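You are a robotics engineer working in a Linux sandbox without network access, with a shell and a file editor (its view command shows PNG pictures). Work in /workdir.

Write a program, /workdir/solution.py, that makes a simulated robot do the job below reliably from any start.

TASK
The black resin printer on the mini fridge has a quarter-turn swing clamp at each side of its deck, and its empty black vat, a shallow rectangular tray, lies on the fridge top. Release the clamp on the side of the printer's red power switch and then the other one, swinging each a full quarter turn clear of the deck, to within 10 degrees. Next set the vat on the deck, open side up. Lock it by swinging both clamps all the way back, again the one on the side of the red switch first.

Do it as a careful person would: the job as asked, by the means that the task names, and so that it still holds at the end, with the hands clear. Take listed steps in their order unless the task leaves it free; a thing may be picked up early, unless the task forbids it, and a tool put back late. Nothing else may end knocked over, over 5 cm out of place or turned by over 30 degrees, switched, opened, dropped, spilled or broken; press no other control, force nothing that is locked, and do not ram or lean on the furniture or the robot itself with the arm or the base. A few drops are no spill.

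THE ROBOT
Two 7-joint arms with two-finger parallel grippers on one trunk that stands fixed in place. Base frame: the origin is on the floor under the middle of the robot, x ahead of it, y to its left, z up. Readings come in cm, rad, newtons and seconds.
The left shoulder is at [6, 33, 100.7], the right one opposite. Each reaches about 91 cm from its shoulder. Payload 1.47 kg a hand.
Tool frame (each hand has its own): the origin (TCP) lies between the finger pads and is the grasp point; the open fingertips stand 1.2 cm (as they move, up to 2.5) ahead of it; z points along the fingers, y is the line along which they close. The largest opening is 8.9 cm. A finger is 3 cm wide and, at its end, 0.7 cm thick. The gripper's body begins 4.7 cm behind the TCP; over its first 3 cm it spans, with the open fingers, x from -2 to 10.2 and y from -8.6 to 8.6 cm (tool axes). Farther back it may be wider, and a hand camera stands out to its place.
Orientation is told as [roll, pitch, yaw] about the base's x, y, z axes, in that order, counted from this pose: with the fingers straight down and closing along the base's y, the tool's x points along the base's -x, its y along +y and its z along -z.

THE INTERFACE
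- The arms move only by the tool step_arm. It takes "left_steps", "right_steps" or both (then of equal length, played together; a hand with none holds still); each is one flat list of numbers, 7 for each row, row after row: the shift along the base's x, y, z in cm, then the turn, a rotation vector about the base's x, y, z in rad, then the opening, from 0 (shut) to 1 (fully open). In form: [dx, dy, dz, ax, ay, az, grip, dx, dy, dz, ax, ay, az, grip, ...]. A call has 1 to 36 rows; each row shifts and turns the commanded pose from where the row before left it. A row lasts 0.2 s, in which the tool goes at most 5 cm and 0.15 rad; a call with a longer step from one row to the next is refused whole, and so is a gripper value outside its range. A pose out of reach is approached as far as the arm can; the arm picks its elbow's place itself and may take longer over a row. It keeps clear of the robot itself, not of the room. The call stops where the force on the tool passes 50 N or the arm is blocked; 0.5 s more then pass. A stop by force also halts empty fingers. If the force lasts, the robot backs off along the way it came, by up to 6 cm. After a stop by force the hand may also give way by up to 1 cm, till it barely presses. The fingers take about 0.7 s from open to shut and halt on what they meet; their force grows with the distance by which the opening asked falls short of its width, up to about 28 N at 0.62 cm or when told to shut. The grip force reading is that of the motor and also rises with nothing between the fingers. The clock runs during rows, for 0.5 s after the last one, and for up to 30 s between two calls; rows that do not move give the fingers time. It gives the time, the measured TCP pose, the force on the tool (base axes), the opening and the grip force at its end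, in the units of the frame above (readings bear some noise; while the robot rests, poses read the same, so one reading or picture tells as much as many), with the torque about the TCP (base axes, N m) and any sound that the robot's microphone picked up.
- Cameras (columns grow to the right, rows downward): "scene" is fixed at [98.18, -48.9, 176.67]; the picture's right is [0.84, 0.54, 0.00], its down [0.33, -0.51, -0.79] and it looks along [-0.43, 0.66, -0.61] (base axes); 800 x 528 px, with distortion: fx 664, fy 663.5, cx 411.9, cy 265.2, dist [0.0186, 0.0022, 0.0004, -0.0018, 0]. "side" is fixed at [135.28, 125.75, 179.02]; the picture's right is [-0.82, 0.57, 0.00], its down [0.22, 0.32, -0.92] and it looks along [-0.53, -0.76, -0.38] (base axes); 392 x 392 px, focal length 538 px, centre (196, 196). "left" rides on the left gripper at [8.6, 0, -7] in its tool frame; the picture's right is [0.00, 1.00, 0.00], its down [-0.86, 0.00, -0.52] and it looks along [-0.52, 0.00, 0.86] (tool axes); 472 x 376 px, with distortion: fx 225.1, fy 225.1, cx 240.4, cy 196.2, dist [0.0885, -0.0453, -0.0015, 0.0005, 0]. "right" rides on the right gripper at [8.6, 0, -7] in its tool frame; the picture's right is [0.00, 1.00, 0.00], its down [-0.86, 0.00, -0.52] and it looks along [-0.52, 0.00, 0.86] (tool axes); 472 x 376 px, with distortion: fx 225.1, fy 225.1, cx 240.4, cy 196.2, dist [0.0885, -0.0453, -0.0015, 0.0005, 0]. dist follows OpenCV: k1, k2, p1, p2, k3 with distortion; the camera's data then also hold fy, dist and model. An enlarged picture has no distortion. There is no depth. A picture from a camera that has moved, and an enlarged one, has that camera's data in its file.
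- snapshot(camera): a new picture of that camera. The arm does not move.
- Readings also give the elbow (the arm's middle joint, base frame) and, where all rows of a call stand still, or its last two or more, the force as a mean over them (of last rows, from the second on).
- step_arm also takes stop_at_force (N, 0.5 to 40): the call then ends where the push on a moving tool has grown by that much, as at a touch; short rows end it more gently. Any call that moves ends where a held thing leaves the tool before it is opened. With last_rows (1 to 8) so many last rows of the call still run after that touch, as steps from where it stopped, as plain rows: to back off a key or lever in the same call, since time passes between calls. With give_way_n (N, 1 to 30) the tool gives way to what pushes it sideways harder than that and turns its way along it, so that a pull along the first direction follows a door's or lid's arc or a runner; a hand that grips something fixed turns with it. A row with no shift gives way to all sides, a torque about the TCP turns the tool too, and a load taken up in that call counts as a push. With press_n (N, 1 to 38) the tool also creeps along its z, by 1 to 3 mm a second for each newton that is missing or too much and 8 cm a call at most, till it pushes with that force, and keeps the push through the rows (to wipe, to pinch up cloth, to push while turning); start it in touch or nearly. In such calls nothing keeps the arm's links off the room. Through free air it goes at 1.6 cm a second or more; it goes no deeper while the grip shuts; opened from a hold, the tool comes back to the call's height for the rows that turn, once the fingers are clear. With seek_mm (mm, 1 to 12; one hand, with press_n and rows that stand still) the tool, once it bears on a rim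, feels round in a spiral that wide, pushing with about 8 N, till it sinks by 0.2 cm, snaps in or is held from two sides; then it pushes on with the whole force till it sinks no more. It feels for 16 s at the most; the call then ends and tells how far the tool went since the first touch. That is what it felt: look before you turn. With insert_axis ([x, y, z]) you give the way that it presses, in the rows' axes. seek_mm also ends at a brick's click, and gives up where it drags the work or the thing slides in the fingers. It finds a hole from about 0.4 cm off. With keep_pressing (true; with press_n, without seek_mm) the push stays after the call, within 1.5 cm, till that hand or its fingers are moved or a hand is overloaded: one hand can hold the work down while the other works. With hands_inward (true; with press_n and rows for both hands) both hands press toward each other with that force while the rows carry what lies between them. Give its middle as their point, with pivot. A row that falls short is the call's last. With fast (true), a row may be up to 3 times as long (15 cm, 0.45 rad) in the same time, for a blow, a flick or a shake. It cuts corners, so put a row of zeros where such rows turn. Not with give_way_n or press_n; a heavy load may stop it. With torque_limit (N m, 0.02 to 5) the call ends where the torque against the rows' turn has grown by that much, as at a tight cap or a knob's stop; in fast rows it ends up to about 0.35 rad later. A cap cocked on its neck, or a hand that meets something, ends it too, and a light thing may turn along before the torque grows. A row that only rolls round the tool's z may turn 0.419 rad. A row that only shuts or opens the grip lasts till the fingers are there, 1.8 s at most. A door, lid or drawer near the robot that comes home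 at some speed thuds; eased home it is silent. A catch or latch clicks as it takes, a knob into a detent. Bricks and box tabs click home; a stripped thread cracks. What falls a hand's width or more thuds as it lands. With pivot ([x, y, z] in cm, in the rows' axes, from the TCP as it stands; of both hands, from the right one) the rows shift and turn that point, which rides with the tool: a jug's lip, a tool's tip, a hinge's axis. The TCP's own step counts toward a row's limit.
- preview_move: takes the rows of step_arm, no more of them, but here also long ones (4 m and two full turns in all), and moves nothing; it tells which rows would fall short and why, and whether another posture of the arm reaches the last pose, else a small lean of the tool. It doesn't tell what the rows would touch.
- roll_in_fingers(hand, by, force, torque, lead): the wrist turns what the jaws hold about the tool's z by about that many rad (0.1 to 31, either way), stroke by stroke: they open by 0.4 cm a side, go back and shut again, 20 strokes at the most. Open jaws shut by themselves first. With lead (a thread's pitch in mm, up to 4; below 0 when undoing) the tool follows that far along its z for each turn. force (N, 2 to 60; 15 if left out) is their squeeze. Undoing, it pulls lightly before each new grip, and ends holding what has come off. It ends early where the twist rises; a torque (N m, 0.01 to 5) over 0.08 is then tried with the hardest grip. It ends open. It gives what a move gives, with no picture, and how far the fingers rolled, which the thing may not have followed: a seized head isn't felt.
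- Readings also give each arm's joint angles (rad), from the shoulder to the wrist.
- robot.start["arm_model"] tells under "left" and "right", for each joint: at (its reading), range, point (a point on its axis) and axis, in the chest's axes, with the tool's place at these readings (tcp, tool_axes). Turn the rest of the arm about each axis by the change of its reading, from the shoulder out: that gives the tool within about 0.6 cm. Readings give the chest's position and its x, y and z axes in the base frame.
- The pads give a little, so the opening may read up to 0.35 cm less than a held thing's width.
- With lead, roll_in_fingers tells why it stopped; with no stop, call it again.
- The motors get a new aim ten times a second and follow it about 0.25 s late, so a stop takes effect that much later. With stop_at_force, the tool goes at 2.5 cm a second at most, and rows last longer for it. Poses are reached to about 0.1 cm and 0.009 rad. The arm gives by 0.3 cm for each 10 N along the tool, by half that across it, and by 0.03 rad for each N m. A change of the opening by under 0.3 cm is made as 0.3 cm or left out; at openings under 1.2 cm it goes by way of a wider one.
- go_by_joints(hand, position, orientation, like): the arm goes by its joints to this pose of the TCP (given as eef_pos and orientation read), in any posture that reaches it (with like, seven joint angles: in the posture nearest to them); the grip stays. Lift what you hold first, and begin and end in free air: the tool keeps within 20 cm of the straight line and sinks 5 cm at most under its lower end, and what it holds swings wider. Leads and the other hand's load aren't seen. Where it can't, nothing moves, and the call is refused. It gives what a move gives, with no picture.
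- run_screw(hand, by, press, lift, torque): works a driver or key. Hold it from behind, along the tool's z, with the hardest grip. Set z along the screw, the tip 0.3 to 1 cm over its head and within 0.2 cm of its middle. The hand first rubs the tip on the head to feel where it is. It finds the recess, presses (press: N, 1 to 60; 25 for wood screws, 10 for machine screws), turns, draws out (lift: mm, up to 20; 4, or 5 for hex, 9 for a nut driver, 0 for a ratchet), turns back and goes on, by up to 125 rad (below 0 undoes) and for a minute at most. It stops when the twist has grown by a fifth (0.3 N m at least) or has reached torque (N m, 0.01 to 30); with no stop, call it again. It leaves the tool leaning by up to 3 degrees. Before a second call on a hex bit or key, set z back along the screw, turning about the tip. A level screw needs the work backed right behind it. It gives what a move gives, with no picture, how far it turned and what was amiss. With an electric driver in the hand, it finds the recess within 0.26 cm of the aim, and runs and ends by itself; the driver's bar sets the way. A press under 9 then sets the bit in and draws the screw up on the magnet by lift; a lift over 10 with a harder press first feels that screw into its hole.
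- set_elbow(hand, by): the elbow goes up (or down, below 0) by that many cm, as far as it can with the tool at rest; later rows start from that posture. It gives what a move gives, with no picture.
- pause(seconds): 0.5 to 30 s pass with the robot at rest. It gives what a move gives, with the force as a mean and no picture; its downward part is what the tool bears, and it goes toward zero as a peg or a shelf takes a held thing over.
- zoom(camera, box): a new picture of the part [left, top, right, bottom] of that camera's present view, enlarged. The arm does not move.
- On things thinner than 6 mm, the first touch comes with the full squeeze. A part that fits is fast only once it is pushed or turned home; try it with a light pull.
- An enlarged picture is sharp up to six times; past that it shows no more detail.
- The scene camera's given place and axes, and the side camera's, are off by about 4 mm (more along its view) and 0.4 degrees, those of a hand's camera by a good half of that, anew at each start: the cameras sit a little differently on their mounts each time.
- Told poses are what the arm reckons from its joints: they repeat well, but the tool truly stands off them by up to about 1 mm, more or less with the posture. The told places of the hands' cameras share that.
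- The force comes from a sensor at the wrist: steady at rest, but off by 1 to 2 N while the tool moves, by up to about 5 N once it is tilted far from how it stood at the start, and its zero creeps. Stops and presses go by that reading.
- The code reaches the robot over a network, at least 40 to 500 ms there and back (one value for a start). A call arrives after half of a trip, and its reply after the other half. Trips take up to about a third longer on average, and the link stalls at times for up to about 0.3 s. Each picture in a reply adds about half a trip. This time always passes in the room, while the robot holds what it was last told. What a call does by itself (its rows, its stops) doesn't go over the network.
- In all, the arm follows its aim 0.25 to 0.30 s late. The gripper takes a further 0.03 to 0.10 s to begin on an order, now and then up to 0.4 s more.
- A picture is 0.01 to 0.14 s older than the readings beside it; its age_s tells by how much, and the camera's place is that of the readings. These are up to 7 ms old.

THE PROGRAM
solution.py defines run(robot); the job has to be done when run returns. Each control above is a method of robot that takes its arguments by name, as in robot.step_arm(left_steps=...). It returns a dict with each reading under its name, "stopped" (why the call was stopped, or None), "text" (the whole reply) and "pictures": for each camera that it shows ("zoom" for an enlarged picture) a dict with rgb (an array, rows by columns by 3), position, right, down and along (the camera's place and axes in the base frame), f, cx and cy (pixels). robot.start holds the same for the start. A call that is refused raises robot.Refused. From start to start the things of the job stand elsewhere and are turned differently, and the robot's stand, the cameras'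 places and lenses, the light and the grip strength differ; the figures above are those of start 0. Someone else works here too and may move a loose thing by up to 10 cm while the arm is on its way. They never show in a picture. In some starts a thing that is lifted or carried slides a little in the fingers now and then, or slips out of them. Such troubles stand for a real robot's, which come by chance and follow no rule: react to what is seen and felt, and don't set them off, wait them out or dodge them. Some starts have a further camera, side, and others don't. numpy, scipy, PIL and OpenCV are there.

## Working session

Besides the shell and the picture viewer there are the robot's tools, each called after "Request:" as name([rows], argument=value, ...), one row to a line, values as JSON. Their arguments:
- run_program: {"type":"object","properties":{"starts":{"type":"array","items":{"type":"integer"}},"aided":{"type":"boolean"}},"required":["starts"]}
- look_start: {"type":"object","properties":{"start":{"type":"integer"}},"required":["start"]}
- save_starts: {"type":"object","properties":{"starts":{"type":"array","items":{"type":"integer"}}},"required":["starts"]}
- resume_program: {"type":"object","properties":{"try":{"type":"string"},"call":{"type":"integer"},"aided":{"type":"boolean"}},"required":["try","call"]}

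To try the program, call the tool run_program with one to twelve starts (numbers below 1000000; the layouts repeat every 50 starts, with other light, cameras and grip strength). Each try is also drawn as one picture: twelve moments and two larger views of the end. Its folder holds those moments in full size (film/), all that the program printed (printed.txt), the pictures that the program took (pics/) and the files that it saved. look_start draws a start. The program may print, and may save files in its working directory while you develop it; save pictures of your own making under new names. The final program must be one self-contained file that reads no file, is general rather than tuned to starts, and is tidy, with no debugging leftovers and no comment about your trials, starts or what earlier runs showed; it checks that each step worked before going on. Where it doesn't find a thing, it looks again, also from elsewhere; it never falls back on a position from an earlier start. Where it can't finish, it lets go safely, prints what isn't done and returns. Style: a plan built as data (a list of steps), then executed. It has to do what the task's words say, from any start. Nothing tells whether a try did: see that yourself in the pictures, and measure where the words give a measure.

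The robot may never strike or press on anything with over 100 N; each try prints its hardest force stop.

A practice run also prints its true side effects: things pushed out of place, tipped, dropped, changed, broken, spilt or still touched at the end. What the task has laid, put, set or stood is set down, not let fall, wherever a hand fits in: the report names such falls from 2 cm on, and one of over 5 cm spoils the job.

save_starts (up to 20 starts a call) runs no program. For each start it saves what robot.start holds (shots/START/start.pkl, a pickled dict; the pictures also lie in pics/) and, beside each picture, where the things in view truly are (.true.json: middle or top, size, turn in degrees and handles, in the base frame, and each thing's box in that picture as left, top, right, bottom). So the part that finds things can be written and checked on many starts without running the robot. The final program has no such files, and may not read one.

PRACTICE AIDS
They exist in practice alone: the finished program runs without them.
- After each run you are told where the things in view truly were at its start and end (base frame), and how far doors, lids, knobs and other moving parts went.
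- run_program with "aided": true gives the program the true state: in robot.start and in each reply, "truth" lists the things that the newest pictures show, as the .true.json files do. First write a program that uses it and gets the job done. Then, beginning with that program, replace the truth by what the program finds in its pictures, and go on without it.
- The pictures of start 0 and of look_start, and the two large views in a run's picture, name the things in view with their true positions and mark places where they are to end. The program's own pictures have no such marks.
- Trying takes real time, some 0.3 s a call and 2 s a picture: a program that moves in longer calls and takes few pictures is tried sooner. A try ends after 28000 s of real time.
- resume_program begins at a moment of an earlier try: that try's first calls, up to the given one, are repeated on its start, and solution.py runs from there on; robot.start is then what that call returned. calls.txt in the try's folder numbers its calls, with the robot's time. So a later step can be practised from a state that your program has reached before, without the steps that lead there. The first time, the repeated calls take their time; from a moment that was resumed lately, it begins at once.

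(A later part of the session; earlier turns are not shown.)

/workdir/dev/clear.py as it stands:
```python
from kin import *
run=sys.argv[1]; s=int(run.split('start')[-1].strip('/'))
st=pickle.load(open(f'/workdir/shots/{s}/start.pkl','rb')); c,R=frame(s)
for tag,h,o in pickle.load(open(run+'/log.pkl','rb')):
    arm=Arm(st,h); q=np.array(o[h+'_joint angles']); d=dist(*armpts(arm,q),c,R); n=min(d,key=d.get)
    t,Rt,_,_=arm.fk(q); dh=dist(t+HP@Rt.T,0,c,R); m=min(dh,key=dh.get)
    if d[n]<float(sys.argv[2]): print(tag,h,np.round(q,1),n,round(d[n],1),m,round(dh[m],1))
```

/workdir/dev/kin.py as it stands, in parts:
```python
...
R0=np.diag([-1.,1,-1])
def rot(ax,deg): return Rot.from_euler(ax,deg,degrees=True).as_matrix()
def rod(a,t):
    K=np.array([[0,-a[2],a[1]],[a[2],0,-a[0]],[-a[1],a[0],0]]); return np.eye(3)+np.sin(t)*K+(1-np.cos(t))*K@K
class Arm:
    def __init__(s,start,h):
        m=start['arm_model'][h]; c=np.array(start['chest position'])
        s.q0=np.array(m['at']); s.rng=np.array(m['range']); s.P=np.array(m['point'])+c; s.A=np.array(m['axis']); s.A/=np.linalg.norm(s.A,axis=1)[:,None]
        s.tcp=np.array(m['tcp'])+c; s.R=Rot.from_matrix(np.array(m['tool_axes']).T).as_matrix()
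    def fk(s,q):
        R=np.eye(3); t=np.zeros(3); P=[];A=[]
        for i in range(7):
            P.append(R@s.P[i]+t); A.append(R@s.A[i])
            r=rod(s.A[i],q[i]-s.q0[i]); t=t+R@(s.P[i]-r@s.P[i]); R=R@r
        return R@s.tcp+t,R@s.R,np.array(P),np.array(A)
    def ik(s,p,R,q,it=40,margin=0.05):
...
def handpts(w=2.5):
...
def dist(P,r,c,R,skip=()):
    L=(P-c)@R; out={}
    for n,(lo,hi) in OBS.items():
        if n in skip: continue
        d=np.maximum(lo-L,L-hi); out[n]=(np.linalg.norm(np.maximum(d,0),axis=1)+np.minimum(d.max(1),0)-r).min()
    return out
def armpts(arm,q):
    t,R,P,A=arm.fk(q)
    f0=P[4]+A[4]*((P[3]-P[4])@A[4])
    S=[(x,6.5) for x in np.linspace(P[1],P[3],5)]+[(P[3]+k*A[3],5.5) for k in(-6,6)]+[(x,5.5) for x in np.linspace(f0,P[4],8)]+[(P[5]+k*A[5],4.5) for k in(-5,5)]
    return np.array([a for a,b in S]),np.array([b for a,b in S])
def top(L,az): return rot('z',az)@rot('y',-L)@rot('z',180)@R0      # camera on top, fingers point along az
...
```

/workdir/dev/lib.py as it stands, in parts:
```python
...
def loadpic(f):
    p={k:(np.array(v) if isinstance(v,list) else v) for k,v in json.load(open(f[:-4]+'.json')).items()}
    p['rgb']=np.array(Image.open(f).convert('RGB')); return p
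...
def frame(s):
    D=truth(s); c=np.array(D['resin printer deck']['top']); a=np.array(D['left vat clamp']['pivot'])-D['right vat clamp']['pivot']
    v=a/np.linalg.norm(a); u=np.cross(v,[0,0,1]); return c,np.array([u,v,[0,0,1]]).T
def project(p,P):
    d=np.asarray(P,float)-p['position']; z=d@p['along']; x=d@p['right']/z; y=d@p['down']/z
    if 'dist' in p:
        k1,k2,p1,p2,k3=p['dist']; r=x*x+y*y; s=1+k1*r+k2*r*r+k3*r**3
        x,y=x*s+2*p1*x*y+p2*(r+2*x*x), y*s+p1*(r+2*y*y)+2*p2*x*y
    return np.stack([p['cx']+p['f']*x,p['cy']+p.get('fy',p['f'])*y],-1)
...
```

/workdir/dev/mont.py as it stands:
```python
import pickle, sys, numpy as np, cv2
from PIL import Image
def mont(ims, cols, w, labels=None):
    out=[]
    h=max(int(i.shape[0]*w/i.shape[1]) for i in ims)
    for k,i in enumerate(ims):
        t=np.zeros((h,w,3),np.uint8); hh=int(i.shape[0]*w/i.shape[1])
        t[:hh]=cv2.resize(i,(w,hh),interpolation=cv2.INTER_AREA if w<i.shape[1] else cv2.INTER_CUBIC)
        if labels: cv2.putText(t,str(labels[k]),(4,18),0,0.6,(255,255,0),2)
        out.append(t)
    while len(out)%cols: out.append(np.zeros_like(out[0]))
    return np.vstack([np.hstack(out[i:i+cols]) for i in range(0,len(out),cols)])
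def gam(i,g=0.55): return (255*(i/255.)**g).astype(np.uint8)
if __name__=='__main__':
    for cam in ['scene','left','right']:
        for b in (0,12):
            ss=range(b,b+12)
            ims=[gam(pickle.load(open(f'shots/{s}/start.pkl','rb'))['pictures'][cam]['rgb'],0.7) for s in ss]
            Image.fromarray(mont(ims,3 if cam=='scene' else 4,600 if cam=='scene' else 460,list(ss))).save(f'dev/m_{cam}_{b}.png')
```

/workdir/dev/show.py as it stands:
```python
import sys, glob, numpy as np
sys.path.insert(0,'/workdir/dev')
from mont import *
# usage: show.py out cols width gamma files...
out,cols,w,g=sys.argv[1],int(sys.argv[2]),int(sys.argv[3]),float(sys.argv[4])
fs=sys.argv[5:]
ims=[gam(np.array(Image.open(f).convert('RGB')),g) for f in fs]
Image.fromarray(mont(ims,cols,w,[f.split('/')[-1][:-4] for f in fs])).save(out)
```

```bash
cd /workdir; head -31 runs/007_start2/printed.txt | sed 's/vat \[.*\] -103.0 0//' | cut -c1-240; cd dev; python3 clear.py ../runs/007_start2 7; cd ../runs/007_start2/pics; python3 /workdir/dev/show.py /workdir/dev/a.png 4 472 0.6 $(ls *.png | grep -v ^000)
```

```text
roll l t 5.5 p [-42.38, 27.05, 21.37] F [0.0, 0.0, -0.2] M [-0.01, -0.0, 0.0] w 8.89 0.0 q [0.5, -0.3, -0.2, 1.4, -0.1, 2.0, 0.1] az 144.1 cl 0.0 0.0   
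pre l t 8.1 p [-11.19, 13.72, 9.08] F [0.3, 2.5, 0.1] M [-0.05, -0.02, -0.38] w 3.61 0.1 q [0.6, 0.1, -0.3, 2.2, -0.2, -0.5, 0.2] az -20.0 cl 0.0 0.0   
pre l t 10.1 p [-3.93, 9.99, 5.73] F [0.8, 3.1, -1.0] M [-0.1, -0.13, -0.49] w 3.61 0.1 q [1.0, 0.5, -0.6, 1.8, 0.7, -0.5, -0.3] az -5.2 cl 0.0 0.0   
at l t 12.7 p [-0.74, 9.6, 5.75] F [0.3, 3.3, -0.7] M [-0.11, -0.11, -0.52] w 3.61 0.1 q [0.9, 0.6, -0.6, 1.7, 0.7, -0.4, -0.3] az -5.2 cl 0.0 0.0   
grip l t 14.5 p [-0.73, 9.65, 5.75] F [0.1, 5.0, -0.9] M [-0.12, -0.14, -0.56] w 1.36 27.4 q [0.9, 0.6, -0.6, 1.7, 0.7, -0.4, -0.3] az -5.1 cl 0.0 0.0   
s l t 18.0 p [-0.48, 10.23, 5.89] F [-3.2, 3.3, 0.7] M [0.07, 0.11, -0.2] w 1.36 28.3 q [-0.7, 1.5, 1.8, 1.4, -0.9, 0.5, -0.6] az -60.2 cl 52.7 0.0   
grip l t 19.6 p [-0.34, 10.25, 5.68] F [-0.0, 2.0, 0.4] M [0.03, 0.01, -0.17] w 3.52 0.1 q [-0.6, 1.5, 1.8, 1.4, -0.9, 0.5, -0.6] az -60.2 cl 52.8 0.0   
back l t 23.9 p [-0.7, 9.65, 5.65] F [0.3, 2.9, -1.0] M [-0.09, -0.16, -0.44] w 3.52 0.1 q [1.0, 0.6, -0.7, 1.7, 0.6, -0.4, -0.1] az -5.1 cl 52.8 0.0   
grip l t 25.5 p [-0.7, 9.65, 5.66] F [0.2, 2.8, -0.6] M [-0.08, -0.1, -0.46] w 1.32 28.0 q [1.0, 0.6, -0.7, 1.7, 0.6, -0.4, -0.1] az -5.2 cl 52.8 0.0   
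s l t 29.0 p [-0.42, 10.15, 5.82] F [-2.1, 1.0, 2.8] M [-0.05, 0.01, -0.03] w 1.36 27.8 q [-0.6, 1.5, 1.8, 1.4, -1.0, 0.5, -0.6] az -60.1 cl 90.0 0.0   
grip l t 30.7 p [-0.29, 10.3, 5.61] F [-0.4, 1.6, 0.2] M [0.01, -0.02, -0.1] w 3.52 0.1 q [-0.6, 1.5, 1.8, 1.4, -1.0, 0.5, -0.6] az -60.0 cl 90.0 0.0   
out l t 32.9 p [-4.96, 18.05, 8.95] F [0.1, 2.3, 0.0] M [-0.03, -0.02, -0.2] w 3.52 0.1 q [-0.9, 1.5, 1.9, 1.6, -0.9, 0.6, -0.6] az -60.1 cl 90.0 0.0   
out l t 34.8 p [-22.06, 24.8, 11.97] F [0.2, 2.4, 0.2] M [-0.07, 0.02, -0.29] w 3.52 0.1 q [-1.6, 1.2, 2.0, 2.3, -1.2, 0.4, 0.2] az -40.0 cl 90.0 0.0   
roll r t 40.4 p [-46.01, -12.96, 21.36] F [-0.3, -0.3, -0.1] M [0.03, -0.04, -0.02] w 8.89 0.0 q [-0.2, -0.3, 0.5, 1.4, 0.2, 2.1, 0.6] az -54.1 cl 90.0 0.0   
pre r t 43.0 p [-13.51, -5.99, 10.0] F [-0.6, -0.5, -0.3] M [-0.07, 0.01, 0.1] w 3.61 0.0 q [-1.2, -0.8, 1.4, 2.0, -0.6, 0.2, 1.5] az -15.2 cl 90.0 0.0   
pre r t 44.3 p [-3.49, -7.6, 5.77] F [-0.7, -0.1, -0.4] M [-0.1, -0.03, 0.04] w 3.61 0.0 q [-1.7, -1.0, 1.8, 1.5, -0.4, 0.5, 1.5] az -30.2 cl 90.0 0.0   
at r t 46.1 p [-0.71, -9.22, 5.73] F [-0.5, -0.3, -0.2] M [-0.06, 0.02, 0.06] w 3.61 0.1 q [-1.8, -1.0, 1.8, 1.4, -0.4, 0.5, 1.5] az -29.9 cl 90.0 0.0   
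grip r t 47.9 p [-0.72, -9.23, 5.73] F [-0.9, -0.8, 0.0] M [-0.05, 0.08, 0.13] w 1.36 27.9 q [-1.8, -1.0, 1.8, 1.4, -0.4, 0.5, 1.5] az -30.0 cl 90.0 0.0   
s r t 50.1 p [-0.84, -9.67, 5.72] F [7.4, -5.7, -0.4] M [0.01, -0.3, 0.0] w 1.36 28.3 q [-1.9, -0.9, 1.8, 1.7, -0.6, -0.4, 1.4] az 2.9 cl 90.0 32.1  stopped in row 9 (right hand): the arm was blocked (forearm on somethi 
grip r t 52.6 p [-0.84, -9.67, 5.72] F [-0.7, -0.2, -0.3] M [-0.06, -0.03, 0.01] w 3.52 0.0 q [-1.9, -0.9, 1.8, 1.7, -0.6, -0.4, 1.4] az 2.9 cl 90.0 32.0   
back r t 55.1 p [-0.65, -9.18, 5.69] F [-0.5, -0.6, -0.4] M [-0.06, -0.03, 0.1] w 3.52 0.2 q [-1.8, -1.0, 1.8, 1.4, -0.4, 0.5, 1.4] az -30.0 cl 90.0 32.0   
grip r t 56.9 p [-0.66, -9.28, 5.66] F [-1.5, -1.8, -0.4] M [-0.09, 0.03, 0.07] w 1.36 28.1 q [-1.8, -1.0, 1.8, 1.4, -0.4, 0.5, 1.4] az -30.1 cl 90.0 32.5   
s r t 59.1 p [-0.81, -9.66, 5.65] F [-5.7, -13.6, 3.1] M [0.07, -0.11, -0.04] w 1.36 27.3 q [-1.9, -0.8, 1.8, 1.7, -0.5, -0.4, 1.3] az 2.5 cl 90.0 63.3  stopped in row 9 (right hand): the arm was blocked (forearm on somethi 
grip r t 61.2 p [-0.91, -9.63, 5.64] F [-0.3, -0.2, -0.4] M [-0.06, -0.04, 0.02] w 3.52 0.0 q [-1.9, -0.9, 1.8, 1.7, -0.5, -0.4, 1.3] az 2.5 cl 90.0 62.5   
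back r t 63.6 p [-0.75, -9.24, 5.77] F [-0.4, -0.1, -0.2] M [-0.07, 0.01, 0.03] w 3.52 0.1 q [-1.8, -1.0, 1.8, 1.4, -0.3, 0.5, 1.4] az -30.0 cl 90.0 62.5   
grip r t 65.4 p [-0.74, -9.25, 5.76] F [-0.0, 0.1, -0.2] M [-0.04, -0.2, 0.05] w 1.32 28.3 q [-1.8, -1.0, 1.8, 1.4, -0.3, 0.5, 1.4] az -30.0 cl 90.0 62.6   
s r t 67.6 p [-0.89, -9.66, 5.74] F [1.9, 0.8, -0.1] M [0.06, -0.27, -0.09] w 1.32 28.0 q [-1.9, -0.8, 1.8, 1.8, -0.5, -0.4, 1.3] az 1.9 cl 90.0 90.0  stopped in row 8 (right hand): the arm was blocked (forearm on somethi 
grip r t 69.0 p [-0.89, -9.66, 5.73] F [-0.2, -0.4, -0.4] M [-0.04, -0.01, 0.05] w 3.61 0.1 q [-1.9, -0.8, 1.8, 1.8, -0.5, -0.4, 1.3] az 1.9 cl 90.0 90.0   
back r t 70.7 p [-0.81, -9.46, 5.77] F [-0.5, -0.3, -0.2] M [-0.06, 0.01, 0.03] w 3.61 0.1 q [-1.8, -0.9, 1.7, 1.7, -0.4, -0.1, 1.3] az -10.1 cl 90.0 90.0   
out r t 72.4 p [-13.76, -7.19, 9.95] F [-0.3, -0.3, -0.6] M [-0.06, -0.05, 0.05] w 8.89 0.1 q [-1.2, -0.9, 1.4, 2.1, -0.4, 0.0, 1.3] az -10.2 cl 90.0 90.0   
watch r t 74.4 p [-18.38, 1.51, 15.07] F [-0.1, -0.3, -0.2] M [-0.04, 0.01, 0.04] w 8.89 0.2 q [-1.0, -0.6, 1.4, 1.9, -0.5, 0.3, 1.2] az -5.0 cl 90.0 90.0   
s right [-1.9 -0.9  1.8  1.7 -0.6 -0.4  1.4] shelf -0.5 body 1.7
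grip right [-1.9 -0.9  1.8  1.7 -0.6 -0.4  1.4] shelf -0.5 body 1.7
s right [-1.9 -0.8  1.8  1.7 -0.5 -0.4  1.3] shelf -0.4 body 1.6
grip right [-1.9 -0.9  1.8  1.7 -0.5 -0.4  1.3] shelf -0.4 body 1.6
s right [-1.9 -0.8  1.8  1.8 -0.5 -0.4  1.3] shelf -0.3 body 1.8
grip right [-1.9 -0.8  1.8  1.8 -0.5 -0.4  1.3] shelf -0.3 body 1.8
back right [-1.8 -0.9  1.7  1.7 -0.4 -0.1  1.3] shelf 5.1 body 1.6
```

View /workdir/dev/a.png

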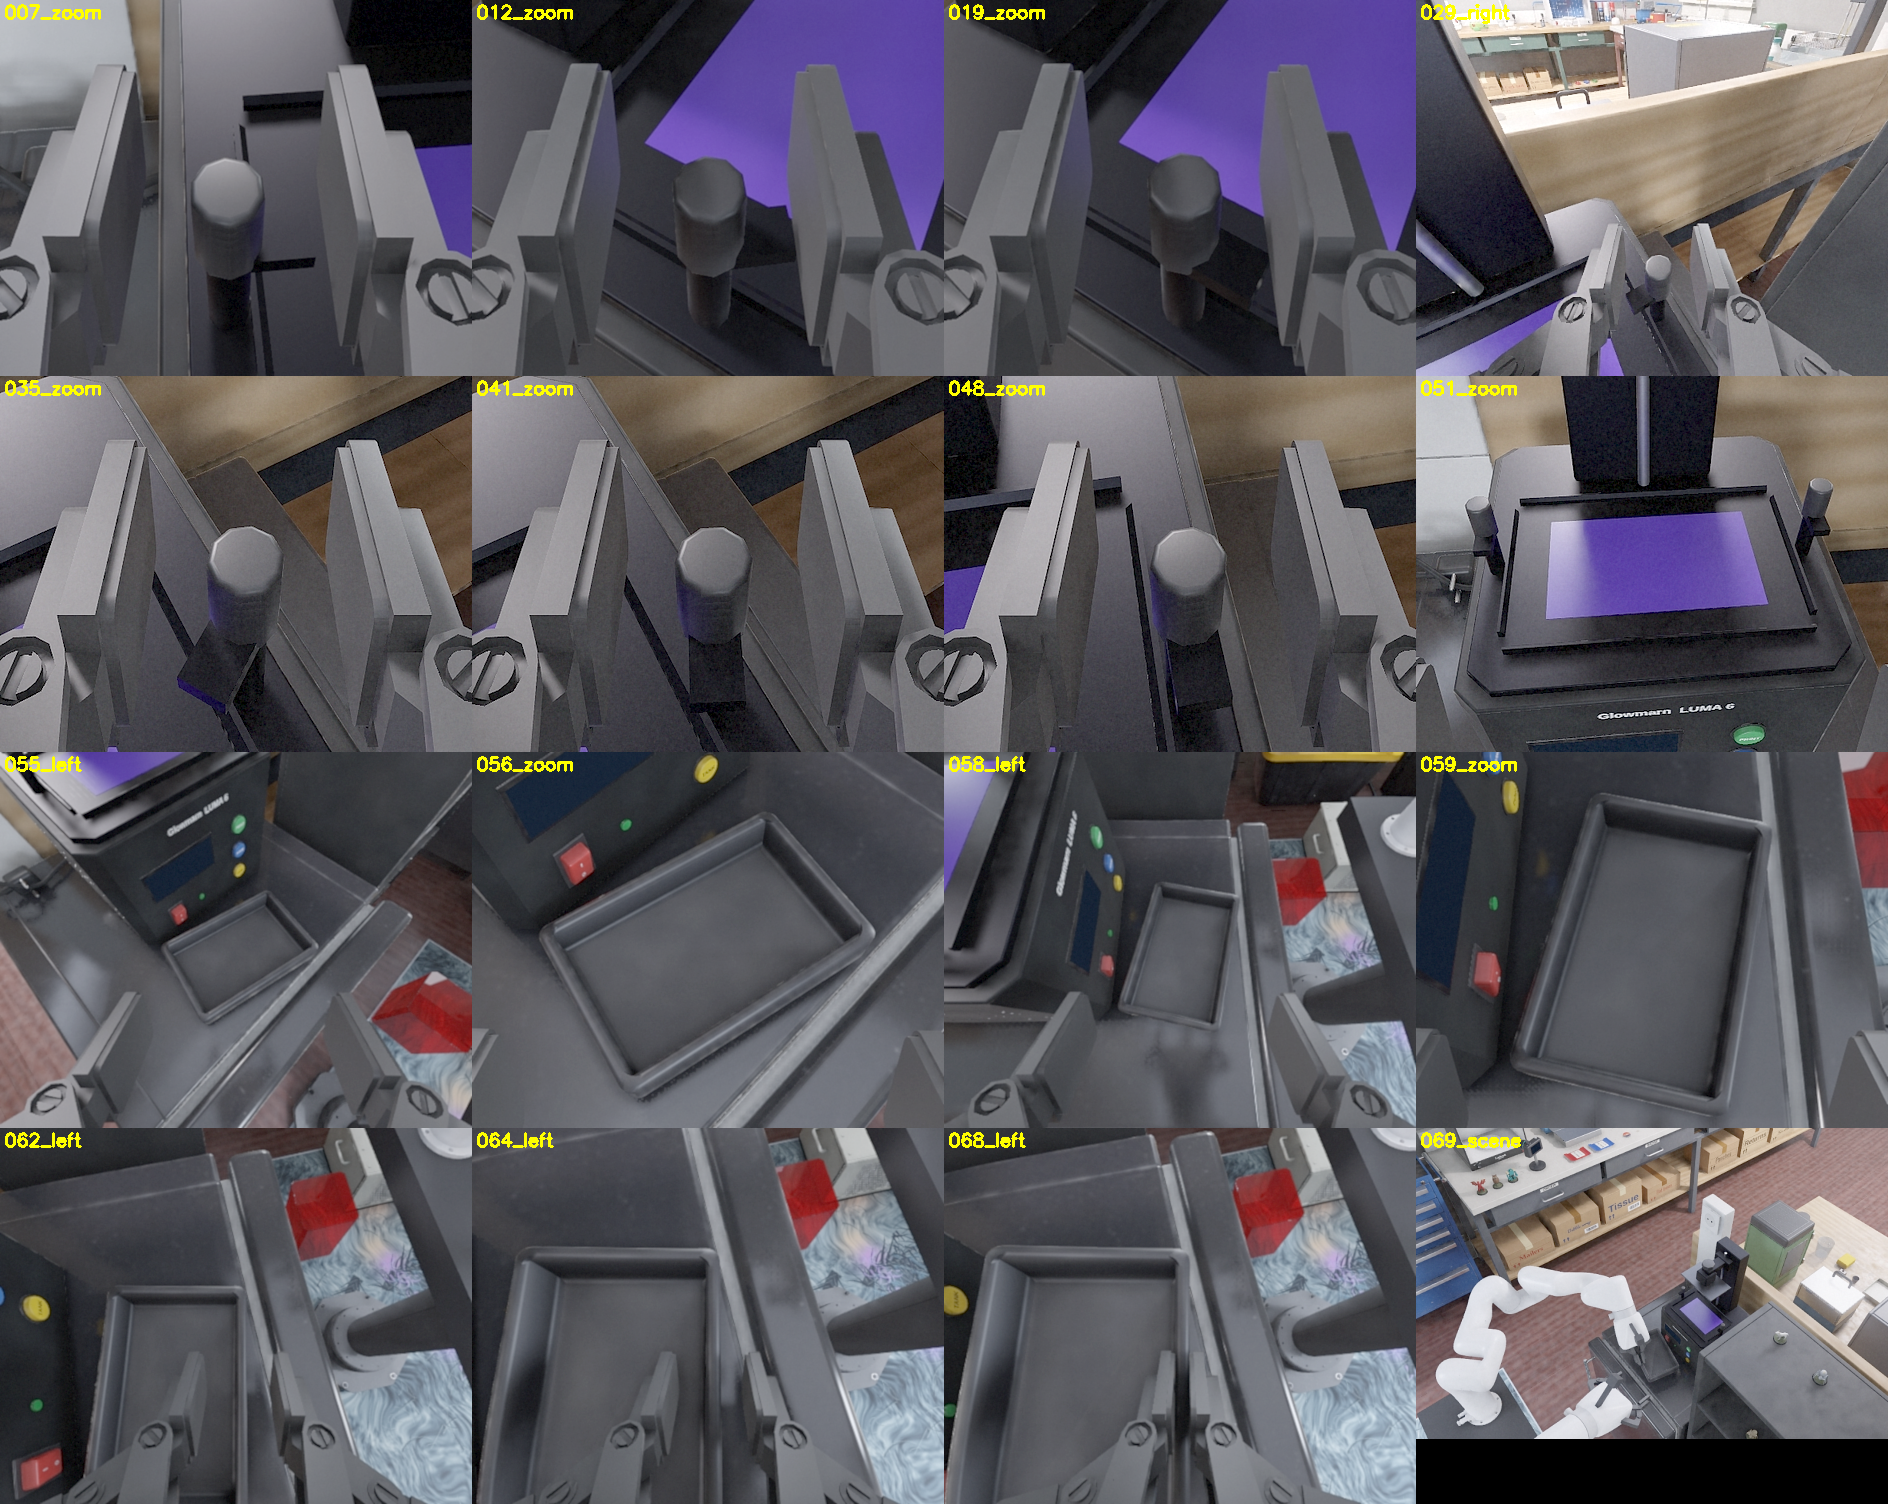

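```bash
cd /workdir/dev; cat > fitctl.py <<'E'
from kin import *
def pose(o,h): return np.array(o[h+'_eef_pos']), Rot.from_euler('xyz',o[h+'_orientation']).as_matrix()@R0
def track(arm,q,a,b,w=np.ones(7),k=0,qn=None):
    d=b[0]-a[0]; r=Rot.from_matrix(b[1]@a[1].T).as_rotvec(); n=int(max(2,np.linalg.norm(d)/1,np.linalg.norm(r)/0.03))
    for i in range(1,n+1):
        p=a[0]+d*i/n; R=Rot.from_rotvec(r*i/n).as_matrix()@a[1]
        for _ in range(3):
            t,Rt,P,A=arm.fk(q); e=np.r_[(p-t)/30,Rot.from_matrix(R@Rt.T).as_rotvec()]
            J=np.r_[np.cross(A,t-P).T/30,A.T]*w
            q=q+w*(J.T@np.linalg.solve(J@J.T+1e-5*np.eye(6),e))
    return q
if __name__=='__main__':
    st=pickle.load(open('../shots/2/start.pkl','rb'))
    log=pickle.load(open('../runs/007_start2/log.pkl','rb'))
    for (t0,h0,o0),(tag,h,o) in zip(log,log[1:]):
        if tag in('grip','roll'): continue
        arm=Arm(st,h); q0=np.array(o0[h+'_joint angles']); q1=np.array(o[h+'_joint angles'])
        q=track(arm,q0,pose(o0,h),pose(o,h))
        print(tag,h[0],np.round(q1,2),np.round(q-q1,2))
E
python3 fitctl.py
```

```text
pre l [ 0.58  0.1  -0.32  2.19 -0.22 -0.53  0.19] [ 0.02  0.   -0.02  0.    0.   -0.   -0.  ]
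pre l [ 0.97  0.5  -0.56  1.79  0.71 -0.47 -0.31] [ 0.01  0.   -0.01  0.   -0.02  0.    0.02]
at l [ 0.91  0.6  -0.56  1.65  0.7  -0.4  -0.28] [-0. -0.  0. -0. -0.  0. -0.]
s l [-0.65  1.52  1.79  1.42 -0.95  0.51 -0.6 ] [-0.   -0.   -0.   -0.    0.01 -0.   -0.  ]
back l [ 0.96  0.61 -0.65  1.68  0.59 -0.39 -0.14] [ 0.01  0.01 -0.02  0.   -0.02  0.    0.03]
s l [-0.65  1.53  1.8   1.42 -0.97  0.5  -0.6 ] [ 0.    0.01  0.01 -0.   -0.01  0.01  0.  ]
out l [-0.9   1.55  1.88  1.63 -0.94  0.59 -0.57] [-0. -0. -0. -0.  0. -0. -0.]
out l [-1.64  1.23  2.04  2.31 -1.15  0.44  0.15] [-0.   -0.01 -0.    0.    0.01 -0.01 -0.01]
pre r [-1.24 -0.82  1.42  1.97 -0.62  0.21  1.48] [ 0.    0.05  0.01 -0.01 -0.13  0.03  0.09]
pre r [-1.74 -0.98  1.76  1.51 -0.44  0.53  1.49] [-0.    0.01  0.01 -0.   -0.02  0.01  0.01]
at r [-1.84 -0.99  1.8   1.43 -0.42  0.5   1.46] [-0.    0.    0.    0.   -0.01 -0.    0.  ]
s r [-1.92 -0.86  1.76  1.74 -0.58 -0.39  1.37] [-0.   -0.01 -0.01 -0.01 -0.02 -0.    0.03]
back r [-1.84 -1.01  1.79  1.43 -0.38  0.5   1.44] [-0.    0.01  0.01 -0.01 -0.02  0.01  0.01]
s r [-1.91 -0.85  1.77  1.74 -0.55 -0.37  1.33] [-0.   -0.01 -0.01 -0.01 -0.02 -0.    0.02]
back r [-1.84 -1.02  1.77  1.44 -0.34  0.49  1.41] [-0.    0.01  0.01 -0.   -0.02  0.    0.01]
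s r [-1.91 -0.84  1.78  1.75 -0.5  -0.36  1.28] [-0.   -0.   -0.   -0.   -0.02 -0.    0.02]
back r [-1.81 -0.92  1.73  1.7  -0.41 -0.06  1.33] [-0.    0.    0.   -0.   -0.01  0.    0.01]
out r [-1.23 -0.86  1.37  2.08 -0.42  0.02  1.29] [ 0.    0.   -0.   -0.   -0.03  0.    0.02]
watch r [-1.02 -0.64  1.38  1.89 -0.45  0.33  1.16] [-0.   -0.01 -0.    0.    0.04 -0.   -0.03]
park r [ 0.23 -1.03  0.26  2.66 -0.35  0.33  0.61] [ 0.  0. -0.  0. -0.  0.  0.]
lookvat l [-1.49  0.91  1.93  2.41 -1.26  0.34  0.44] [ 0.01  0.01 -0.   -0.   -0.01  0.01  0.  ]
lookvat l [-0.92  1.38  1.85  1.68 -0.7   1.18 -0.83] [ 0.    0.01  0.01 -0.   -0.02  0.01  0.01]
above l [-0.76  1.35  1.75  1.74 -0.78  1.19 -0.86] [-0.   -0.01 -0.    0.    0.01 -0.01 -0.  ]
down l [-0.78  1.43  1.66  1.81 -0.86  1.11 -0.88] [-0.   -0.01 -0.01  0.    0.01 -0.01 -0.01]
lift l [-0.77  1.37  1.72  1.76 -0.8   1.16 -0.87] [ 0.    0.01  0.01 -0.   -0.01  0.01  0.  ]
```

```bash
cd /workdir/dev; cat > meas1.py <<'E'
from kin import *
from scipy.optimize import least_squares
from scipy.ndimage import map_coordinates, gaussian_filter
def adj(p,e):
    B=np.array([p['right'],p['down'],p['along']]).T; B=Rot.from_matrix(B).as_matrix(); B2=B@Rot.from_rotvec(e[3:]).as_matrix()
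    q=dict(p); q['position']=p['position']+B@e[:3]; q['right'],q['down'],q['along']=B2.T; return q
def rectpts(x,hu,hv,n=24):
    C=np.array([[-hu,-hv,0],[hu,-hv,0],[hu,hv,0],[-hu,hv,0]]); t=np.linspace(0.06,0.94,n)[:,None]
    P=np.vstack([C[i]+(C[(i+1)%4]-C[i])*t for i in range(4)]); N=np.repeat([[0,-1,0],[1,0,0],[0,1,0],[-1,0,0]],n,0); T=np.cross(N,[0,0,1])
    R=rod([0,0,1],x[3]); return x[:3]+P@R.T,N@R.T,T@R.T
def fit(pics,x0,free=True):
    x=np.r_[x0,4.1,6.55,np.zeros(6)]
    F=[gaussian_filter((p['rgb'][...,2].astype(float)-p['rgb'][...,1]),0.8) for p in pics]
    for reach in(1.0,0.4,0.2):
        obs=[]
        for p,f in zip(pics,F):
            q=adj(p,x[6:]); P,N,T=rectpts(x[:4],x[4],x[5]); s=np.linspace(-reach,reach,81)
            px=project(q,P[:,None]+s[:,None]*N[:,None]); v=map_coordinates(f,[px[...,1],px[...,0]],order=1)
            g=-np.gradient(v,axis=1); g=np.maximum(g-0.4*g.max(1,keepdims=True),0); k=(g*s).sum(1)/(g.sum(1)+1e-9)
            t=project(q,P+0.01*T)-project(q,P); n=np.c_[-t[:,1],t[:,0]]; n/=np.linalg.norm(n,axis=1)[:,None]
            obs.append((project(q,P+k[:,None]*N),n))
        def res(x):
            P,_,_=rectpts(x[:4],x[4],x[5])
            return np.r_[np.concatenate([((project(adj(p,x[6:]),P)-o)*n).sum(1) for p,(o,n) in zip(pics,obs)]),x[6:9]/0.25*3,x[9:]/0.004*3]
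        r=least_squares(res,x,loss='cauchy',f_scale=0.5); x=r.x
    return x,np.median(np.abs(r.fun))
if __name__=='__main__':
    c,R=frame(2); yaw=np.arctan2(R[1,0],R[0,0])
    pics=[loadpic('../runs/005_start2/pics/'+f+'.png') for f in('005_zoom','009_zoom','033_zoom','004_left','007_left')]
    x,m=fit(pics,np.r_[c,yaw]); print(np.round(x,3),m,c,yaw)
    ims=[]
    c2=x[:3];R2=rod([0,0,1],x[3])
    # rectified views at the deck's level and at the ribs' top
    for p in pics[:2]:
        q=adj(p,x[6:])
        for z in (0,0.4):
            U,V=np.meshgrid(np.linspace(8,-10,541),np.linspace(12,-12,721),indexing='ij')
            px=project(q,c2+np.stack([U,V,U*0+z],-1)@R2.T).astype(np.float32)
            im=gam(cv2.remap(q['rgb'],px[...,0],px[...,1],cv2.INTER_CUBIC),0.45)
            for u in(-5.7,5.7):
                for v in(-8.6,8.6): cv2.drawMarker(im,(int((12-v)*30),int((8-u)*30)),(255,255,0),cv2.MARKER_CROSS,14,1)
            cv2.rectangle(im,(int((12-8.6)*30),int((8-5.7)*30)),(int((12+8.6)*30),int((8+5.7)*30)),(0,160,0),1)
            ims.append(im)
    Image.fromarray(mont(ims,2,900,['z0','z.4']*2)).save('a.png')
E
python3 meas1.py
```

```text
[ 7.81000e+01 -1.40500e+00  1.06419e+02 -1.30000e-02  4.04500e+00
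  6.52400e+00  1.30000e-02  2.40000e-02 -1.70000e-02 -0.00000e+00
  5.00000e-03  0.00000e+00] 0.10863001693799118 [ 78.1  -1.5 106.6] -0.01041628993096981
```

View /workdir/dev/a.png

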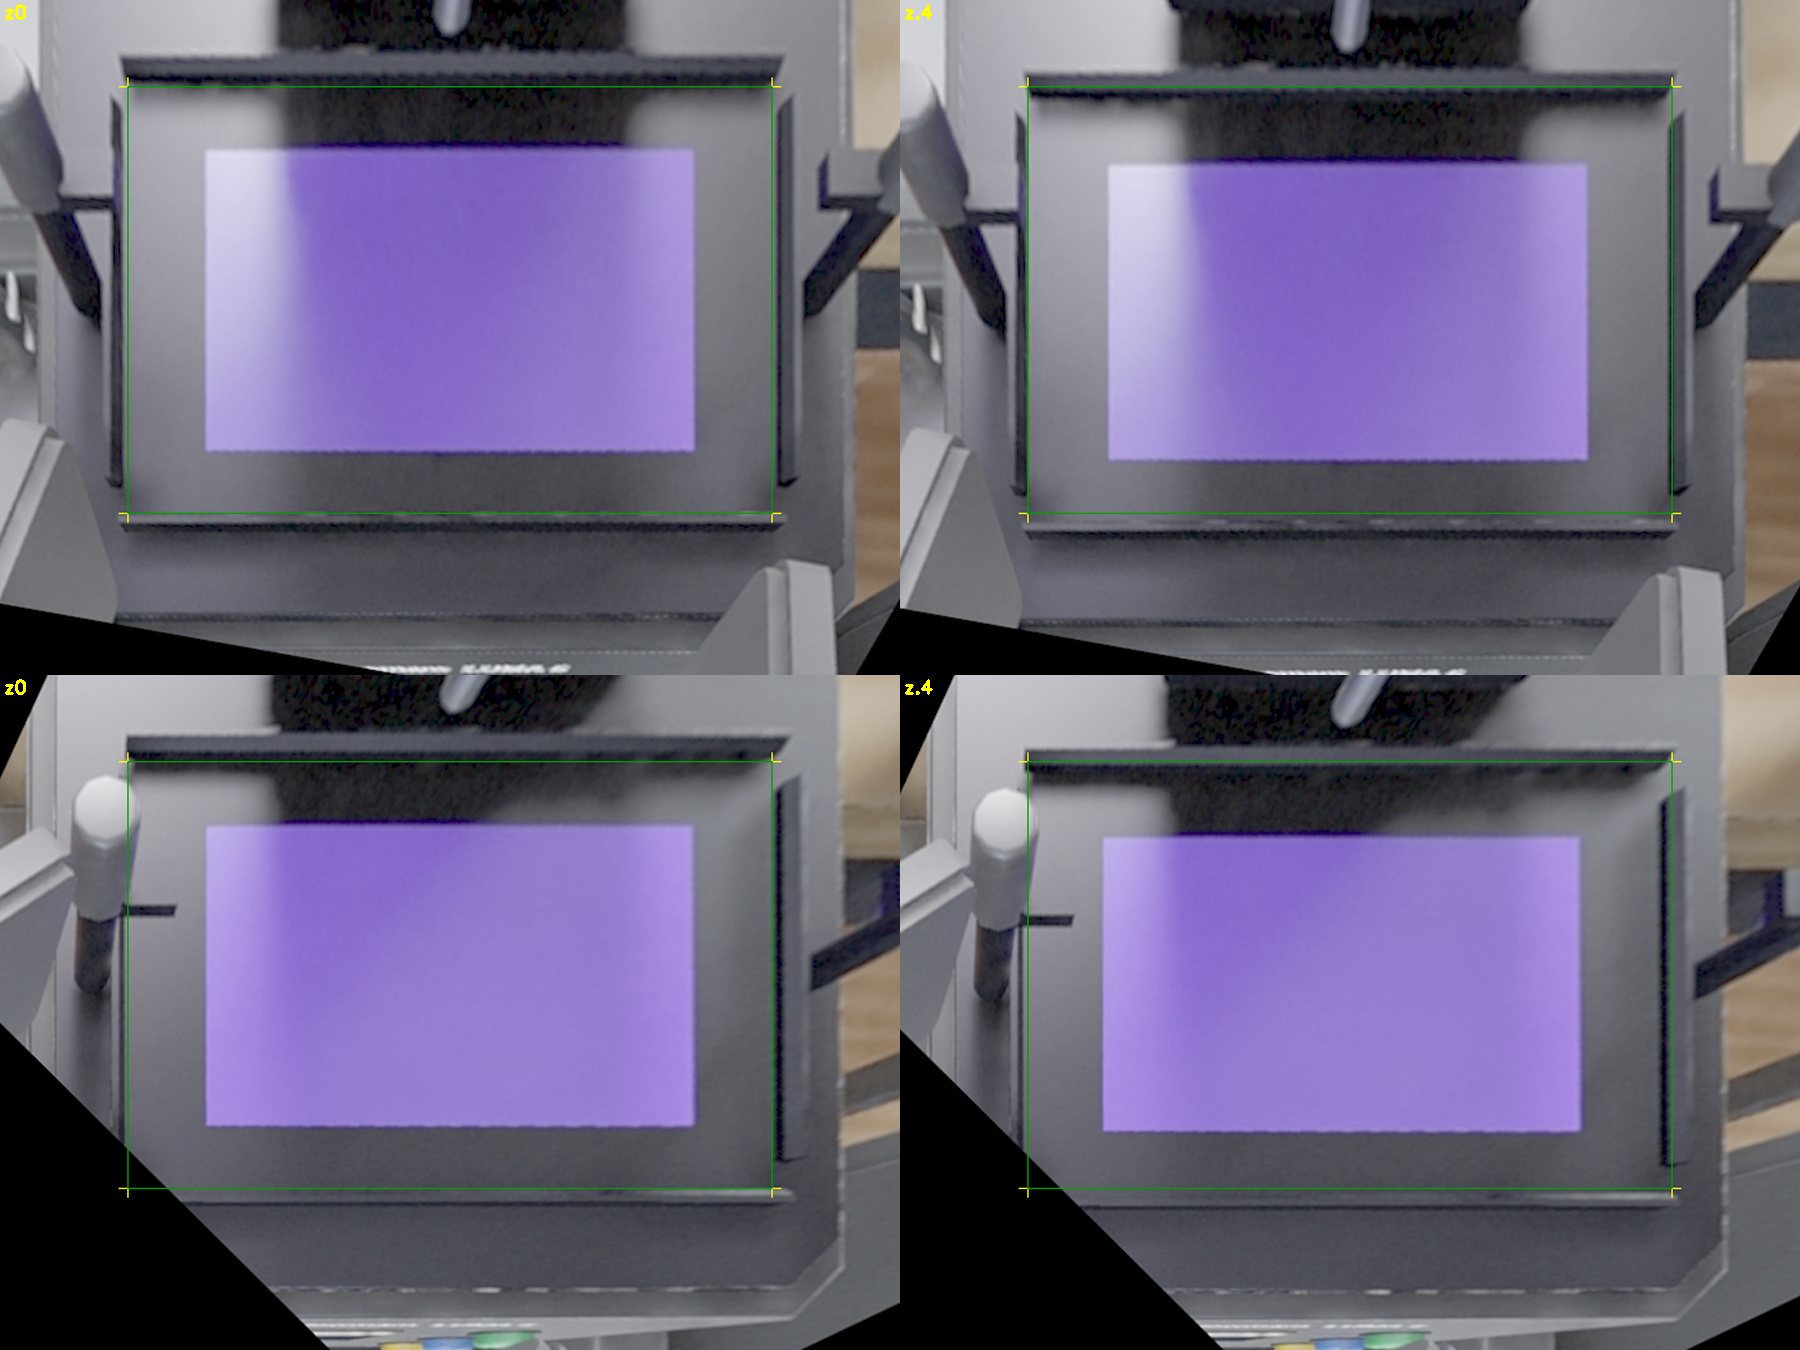

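```bash
cd /workdir/dev; cat > plan3.py <<'E'
from kin import *
from fitctl import track
def knobpose(side,az,L=79,z=5.7,back=0.8): return np.array([0,9.6*side,z])-back*rot('z',az)[:,0],top(L,az)
def null_step(arm,q,p,R,d,prev=None):
    t,Rt,P,A=arm.fk(q); J=np.r_[np.cross(A,t-P).T/30,A.T]; n=np.linalg.svd(J)[2][-1]
    if prev is not None and n@prev<0: n=-n
    q,ok=arm.ik(p,R,q+d*n,10,margin=-10); return q,n
def swivel(arm,q):
    t,Rt,P,A=arm.fk(q); a=P[4]-P[1]; a/=np.linalg.norm(a); e=P[3]-P[1]; e-=a*(e@a); up=np.array([0,0,1.])-a*a[2]; up/=np.linalg.norm(up)
    return np.degrees(np.arctan2(e@np.cross(up,a),e@up))   # + = elbow to the left
if __name__=='__main__':
  for s in (28,9,7,24,17,3,14,29):
    st=pickle.load(open(f'../shots/{s}/start.pkl','rb')); c,R=frame(s); arm=Arm(st,'right')
    W=lambda pr:(c+R@pr[0],R@pr[1])
    mid=W(knobpose(-1,-15)); d=mid[0]-arm.P[0]
    q0,ok=arm.ik(*mid,[np.arctan2(d[1],d[0]),0.5,0,1.8,0,-0.4,-0.3],80)
    out=[]
    for sg in(1,-1):
        q=q0.copy(); n=np.array([0,0,sg,0,0,0,0.])
        for k in range(5):
            if k or sg>0:
                cl=[];qq=q
                for a0,a1 in((-15,-33),(-33,-15),(-15,-5),(-5,3)):
                    qq=track(arm,qq,W(knobpose(-1,a0)),W(knobpose(-1,a1))); cl.append(min(dist(*armpts(arm,qq),c,R).values()))
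                out.append((round(swivel(arm,q)),round(q[4],1),round(q[5],1),np.round(cl).astype(int).tolist()))
            for _ in range(5): q,n=null_step(arm,q,*mid,0.1,n)
    print(s,ok,' '.join(f'{a}(j5 {b} j6 {e}){d}' for a,b,e,d in sorted(out)))
E
python3 plan3.py
```

```text
28 True 57(j5 -0.3 j6 0.0)[12, 7, 3, -1] 60(j5 0.1 j6 0.0)[11, 7, 3, -1] 64(j5 0.5 j6 0.0)[11, 8, 4, 0] 70(j5 0.8 j6 0.1)[10, 9, 7, 3] 83(j5 1.2 j6 0.2)[10, 10, 11, 13] 101(j5 1.5 j6 0.4)[9, 11, 10, 10] 121(j5 1.8 j6 0.7)[8, 9, 9, 7] 141(j5 2.0 j6 0.9)[6, 5, 5, 5] 159(j5 2.2 j6 1.1)[4, 2, 2, 2]
9 True -29(j5 1.1 j6 -1.1)[34, 10, 12, 13] -13(j5 1.3 j6 -0.9)[6, 7, 3, 1] 1(j5 1.5 j6 -0.8)[4, 6, 2, -1] 15(j5 1.6 j6 -0.6)[22, 4, 2, 1] 29(j5 1.9 j6 -0.5)[8, 7, 2, -1] 39(j5 2.3 j6 -0.4)[7, 7, 2, -1] 48(j5 2.7 j6 -0.4)[29, 6, 3, -1] 56(j5 3.0 j6 -0.4)[7, 8, 7, 4] 64(j5 3.4 j6 -0.4)[9, 3, 1, 0]
7 True -49(j5 0.7 j6 -0.5)[5, 10, 12, 13] -38(j5 0.4 j6 -0.4)[6, 10, 12, 12] -30(j5 0.2 j6 -0.4)[5, 10, 11, 9] -22(j5 -0.1 j6 -0.4)[5, 10, 9, 6] -14(j5 -0.3 j6 -0.4)[5, 11, 6, 4] -7(j5 -0.6 j6 -0.5)[6, 9, 3, 3] 2(j5 -0.7 j6 -0.5)[7, 8, 2, -1] 13(j5 -0.8 j6 -0.6)[9, 7, 2, -1] 26(j5 -0.9 j6 -0.7)[10, 7, 3, -1]
24 True -47(j5 0.7 j6 -0.7)[6, 10, 12, 13] -33(j5 0.5 j6 -0.6)[6, 10, 11, 11] -22(j5 0.3 j6 -0.5)[5, 10, 11, 8] -14(j5 0.1 j6 -0.5)[5, 10, 8, 4] -6(j5 -0.1 j6 -0.5)[6, 11, 5, 0] 1(j5 -0.3 j6 -0.5)[5, 10, 3, -1] 8(j5 -0.4 j6 -0.5)[6, 8, 3, -1] 17(j5 -0.6 j6 -0.6)[8, 7, 2, -1] 29(j5 -0.7 j6 -0.7)[10, 7, 2, -1]
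17 True -28(j5 1.2 j6 -1.4)[4, 6, 8, 5] -13(j5 1.4 j6 -1.2)[6, 3, 3, 4] 0(j5 1.6 j6 -1.1)[9, 2, 0, -1] 13(j5 1.8 j6 -0.9)[11, 7, 2, -1] 27(j5 2.0 j6 -0.8)[0, 11, 10, 9] 41(j5 2.3 j6 -0.7)[5, 11, 11, 10] 53(j5 2.7 j6 -0.6)[6, 2, 0, -1] 65(j5 3.0 j6 -0.6)[7, 11, 13, 14] 77(j5 3.4 j6 -0.6)[2, 12, 5, -1]
3 True -24(j5 1.2 j6 -1.3)[3, 4, 5, 6] -12(j5 1.3 j6 -1.2)[5, 8, 8, 7] -1(j5 1.5 j6 -1.1)[6, 10, 10, 8] 9(j5 1.6 j6 -0.9)[5, 10, 11, 8] 20(j5 1.7 j6 -0.8)[5, 10, 11, 7] 33(j5 2.0 j6 -0.6)[5, 10, 12, 6] 46(j5 2.3 j6 -0.5)[5, 10, 12, 13] 55(j5 2.6 j6 -0.5)[6, 10, 12, 14] 64(j5 3.0 j6 -0.4)[6, 11, 13, 12]
14 True -35(j5 1.1 j6 -1.4)[18, 0, -1, -2] -18(j5 1.4 j6 -1.2)[6, 2, 0, -1] -3(j5 1.6 j6 -1.1)[28, 11, 12, 10] 12(j5 1.8 j6 -0.9)[9, 7, 3, 0] 27(j5 2.1 j6 -0.8)[9, 7, 7, 6] 42(j5 2.4 j6 -0.7)[14, 7, 2, -1] 56(j5 2.8 j6 -0.7)[9, 7, 5, 2] 70(j5 3.2 j6 -0.7)[3, -13, 9, -2] 84(j5 3.5 j6 -0.7)[8, 9, 7, 7]
29 True -25(j5 1.2 j6 -1.4)[2, 2, 3, 3] -12(j5 1.4 j6 -1.3)[3, 6, 6, 6] 0(j5 1.5 j6 -1.1)[4, 9, 9, 7] 11(j5 1.7 j6 -1.0)[5, 10, 11, 9] 24(j5 1.9 j6 -0.9)[5, 10, 11, 8] 37(j5 2.2 j6 -0.7)[5, 10, 12, 12] 50(j5 2.5 j6 -0.6)[6, 10, 12, 13] 62(j5 2.9 j6 -0.6)[6, 11, 13, 14] 73(j5 3.2 j6 -0.6)[6, 11, 14, 11]
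```

```bash
cd /workdir/dev; cat > plan4.py <<'E'
from kin import *
from plan3 import *
def vatgrip(phi,psi,edge,gv=0,h=3.6):
    # edge: place of the middle of the vat's front bottom edge
    T=rot('y',-psi); return np.array(edge)+T@[0.4,gv,h],T@top(phi,-90)
c=np.zeros(3);R=np.eye(3); H=handpts(1.0)
for phi in(30,35,40,45,50):
    for psi in(0,6,12,18):
        o=[]
        for z in(1.3,0):
            p,Rt=vatgrip(phi,psi,[-5.7,0,z]); d=dist(p+H@Rt.T,0,c,R,('vat',)); o.append({k:round(float(v),1) for k,v in d.items() if v<2.5})
        reach=[]
        for s in(28,2,9,7):
            st=pickle.load(open(f'../shots/{s}/start.pkl','rb')); cc,RR=frame(s); arm=Arm(st,'left')
            P=cc+RR@p; Rw=RR@Rt; fl=P-24.7*Rw[:,2]; e=arm.P[0]-fl; ax=e@Rw[:,2]; rad=np.linalg.norm(e-ax*Rw[:,2])
            reach.append(round(float(np.hypot(ax,rad-7.6)),1))
        print(phi,psi,o,reach)
E
python3 plan4.py
```

```text
30 0 [{'plate': -0.1, 'head': 1.1}, {'plate': -0.3, 'head': 1.8, 'lk': 2.5}] [69.4, 69.6, 69.0, 64.4]
30 6 [{'plate': 0.3, 'head': 2.2}, {'plate': -0.0}] [67.0, 67.1, 66.7, 63.6]
30 12 [{'plate': 0.2, 'head': 2.4}, {'plate': -0.3}] [64.6, 64.7, 64.4, 62.7]
30 18 [{'plate': 1.1}, {'plate': 1.6}] [62.2, 62.3, 62.1, 61.9]
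35 0 [{'plate': -0.2, 'head': 1.5}, {'plate': 0.2, 'head': 1.7, 'lk': 1.8}] [68.3, 68.6, 67.8, 62.4]
35 6 [{'plate': -0.0}, {'plate': 0.4, 'lk': 2.5}] [66.0, 66.2, 65.6, 61.7]
35 12 [{'plate': 0.3}, {'plate': 0.2}] [63.7, 63.9, 63.4, 60.8]
35 18 [{'plate': 1.1}, {'plate': 1.5}] [61.4, 61.6, 61.2, 60.0]
40 0 [{'plate': -0.2, 'head': 1.5, 'lk': 2.2}, {'plate': 0.6, 'head': 1.6, 'lk': 1.2}] [67.3, 67.6, 66.7, 60.6]
40 6 [{'plate': 0.3}, {'plate': 0.6, 'lk': 2.0}] [65.1, 65.4, 64.6, 59.8]
40 12 [{'plate': 1.1}, {'plate': 1.4}] [62.9, 63.2, 62.5, 59.1]
40 18 [{'plate': 1.3}, {'plate': 1.9}] [60.8, 61.0, 60.4, 58.3]
45 0 [{'plate': -0.2, 'head': 1.5, 'lk': 1.5}, {'plate': 0.5, 'head': 1.5, 'lk': 1.1}] [66.3, 66.6, 65.6, 58.9]
45 6 [{'plate': 1.2, 'lk': 2.1}, {'plate': 1.6, 'lk': 1.7}] [64.3, 64.6, 63.6, 58.2]
45 12 [{'plate': 2.1}, {'lk': 2.3}] [62.2, 62.5, 61.7, 57.5]
45 18 [{'plate': 2.0}, {}] [60.2, 60.4, 59.7, 56.8]
50 0 [{'plate': -0.1, 'head': 1.5, 'lk': 1.1}, {'plate': 0.4, 'head': 1.5, 'lk': 1.1}] [65.4, 65.8, 64.6, 57.3]
50 6 [{'plate': 1.6, 'lk': 1.6}, {'plate': 1.7, 'lk': 1.6}] [63.5, 63.8, 62.8, 56.6]
50 12 [{'lk': 2.2}, {'lk': 2.1}] [61.6, 61.9, 60.9, 56.0]
50 18 [{}, {}] [59.7, 60.0, 59.1, 55.4]
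```

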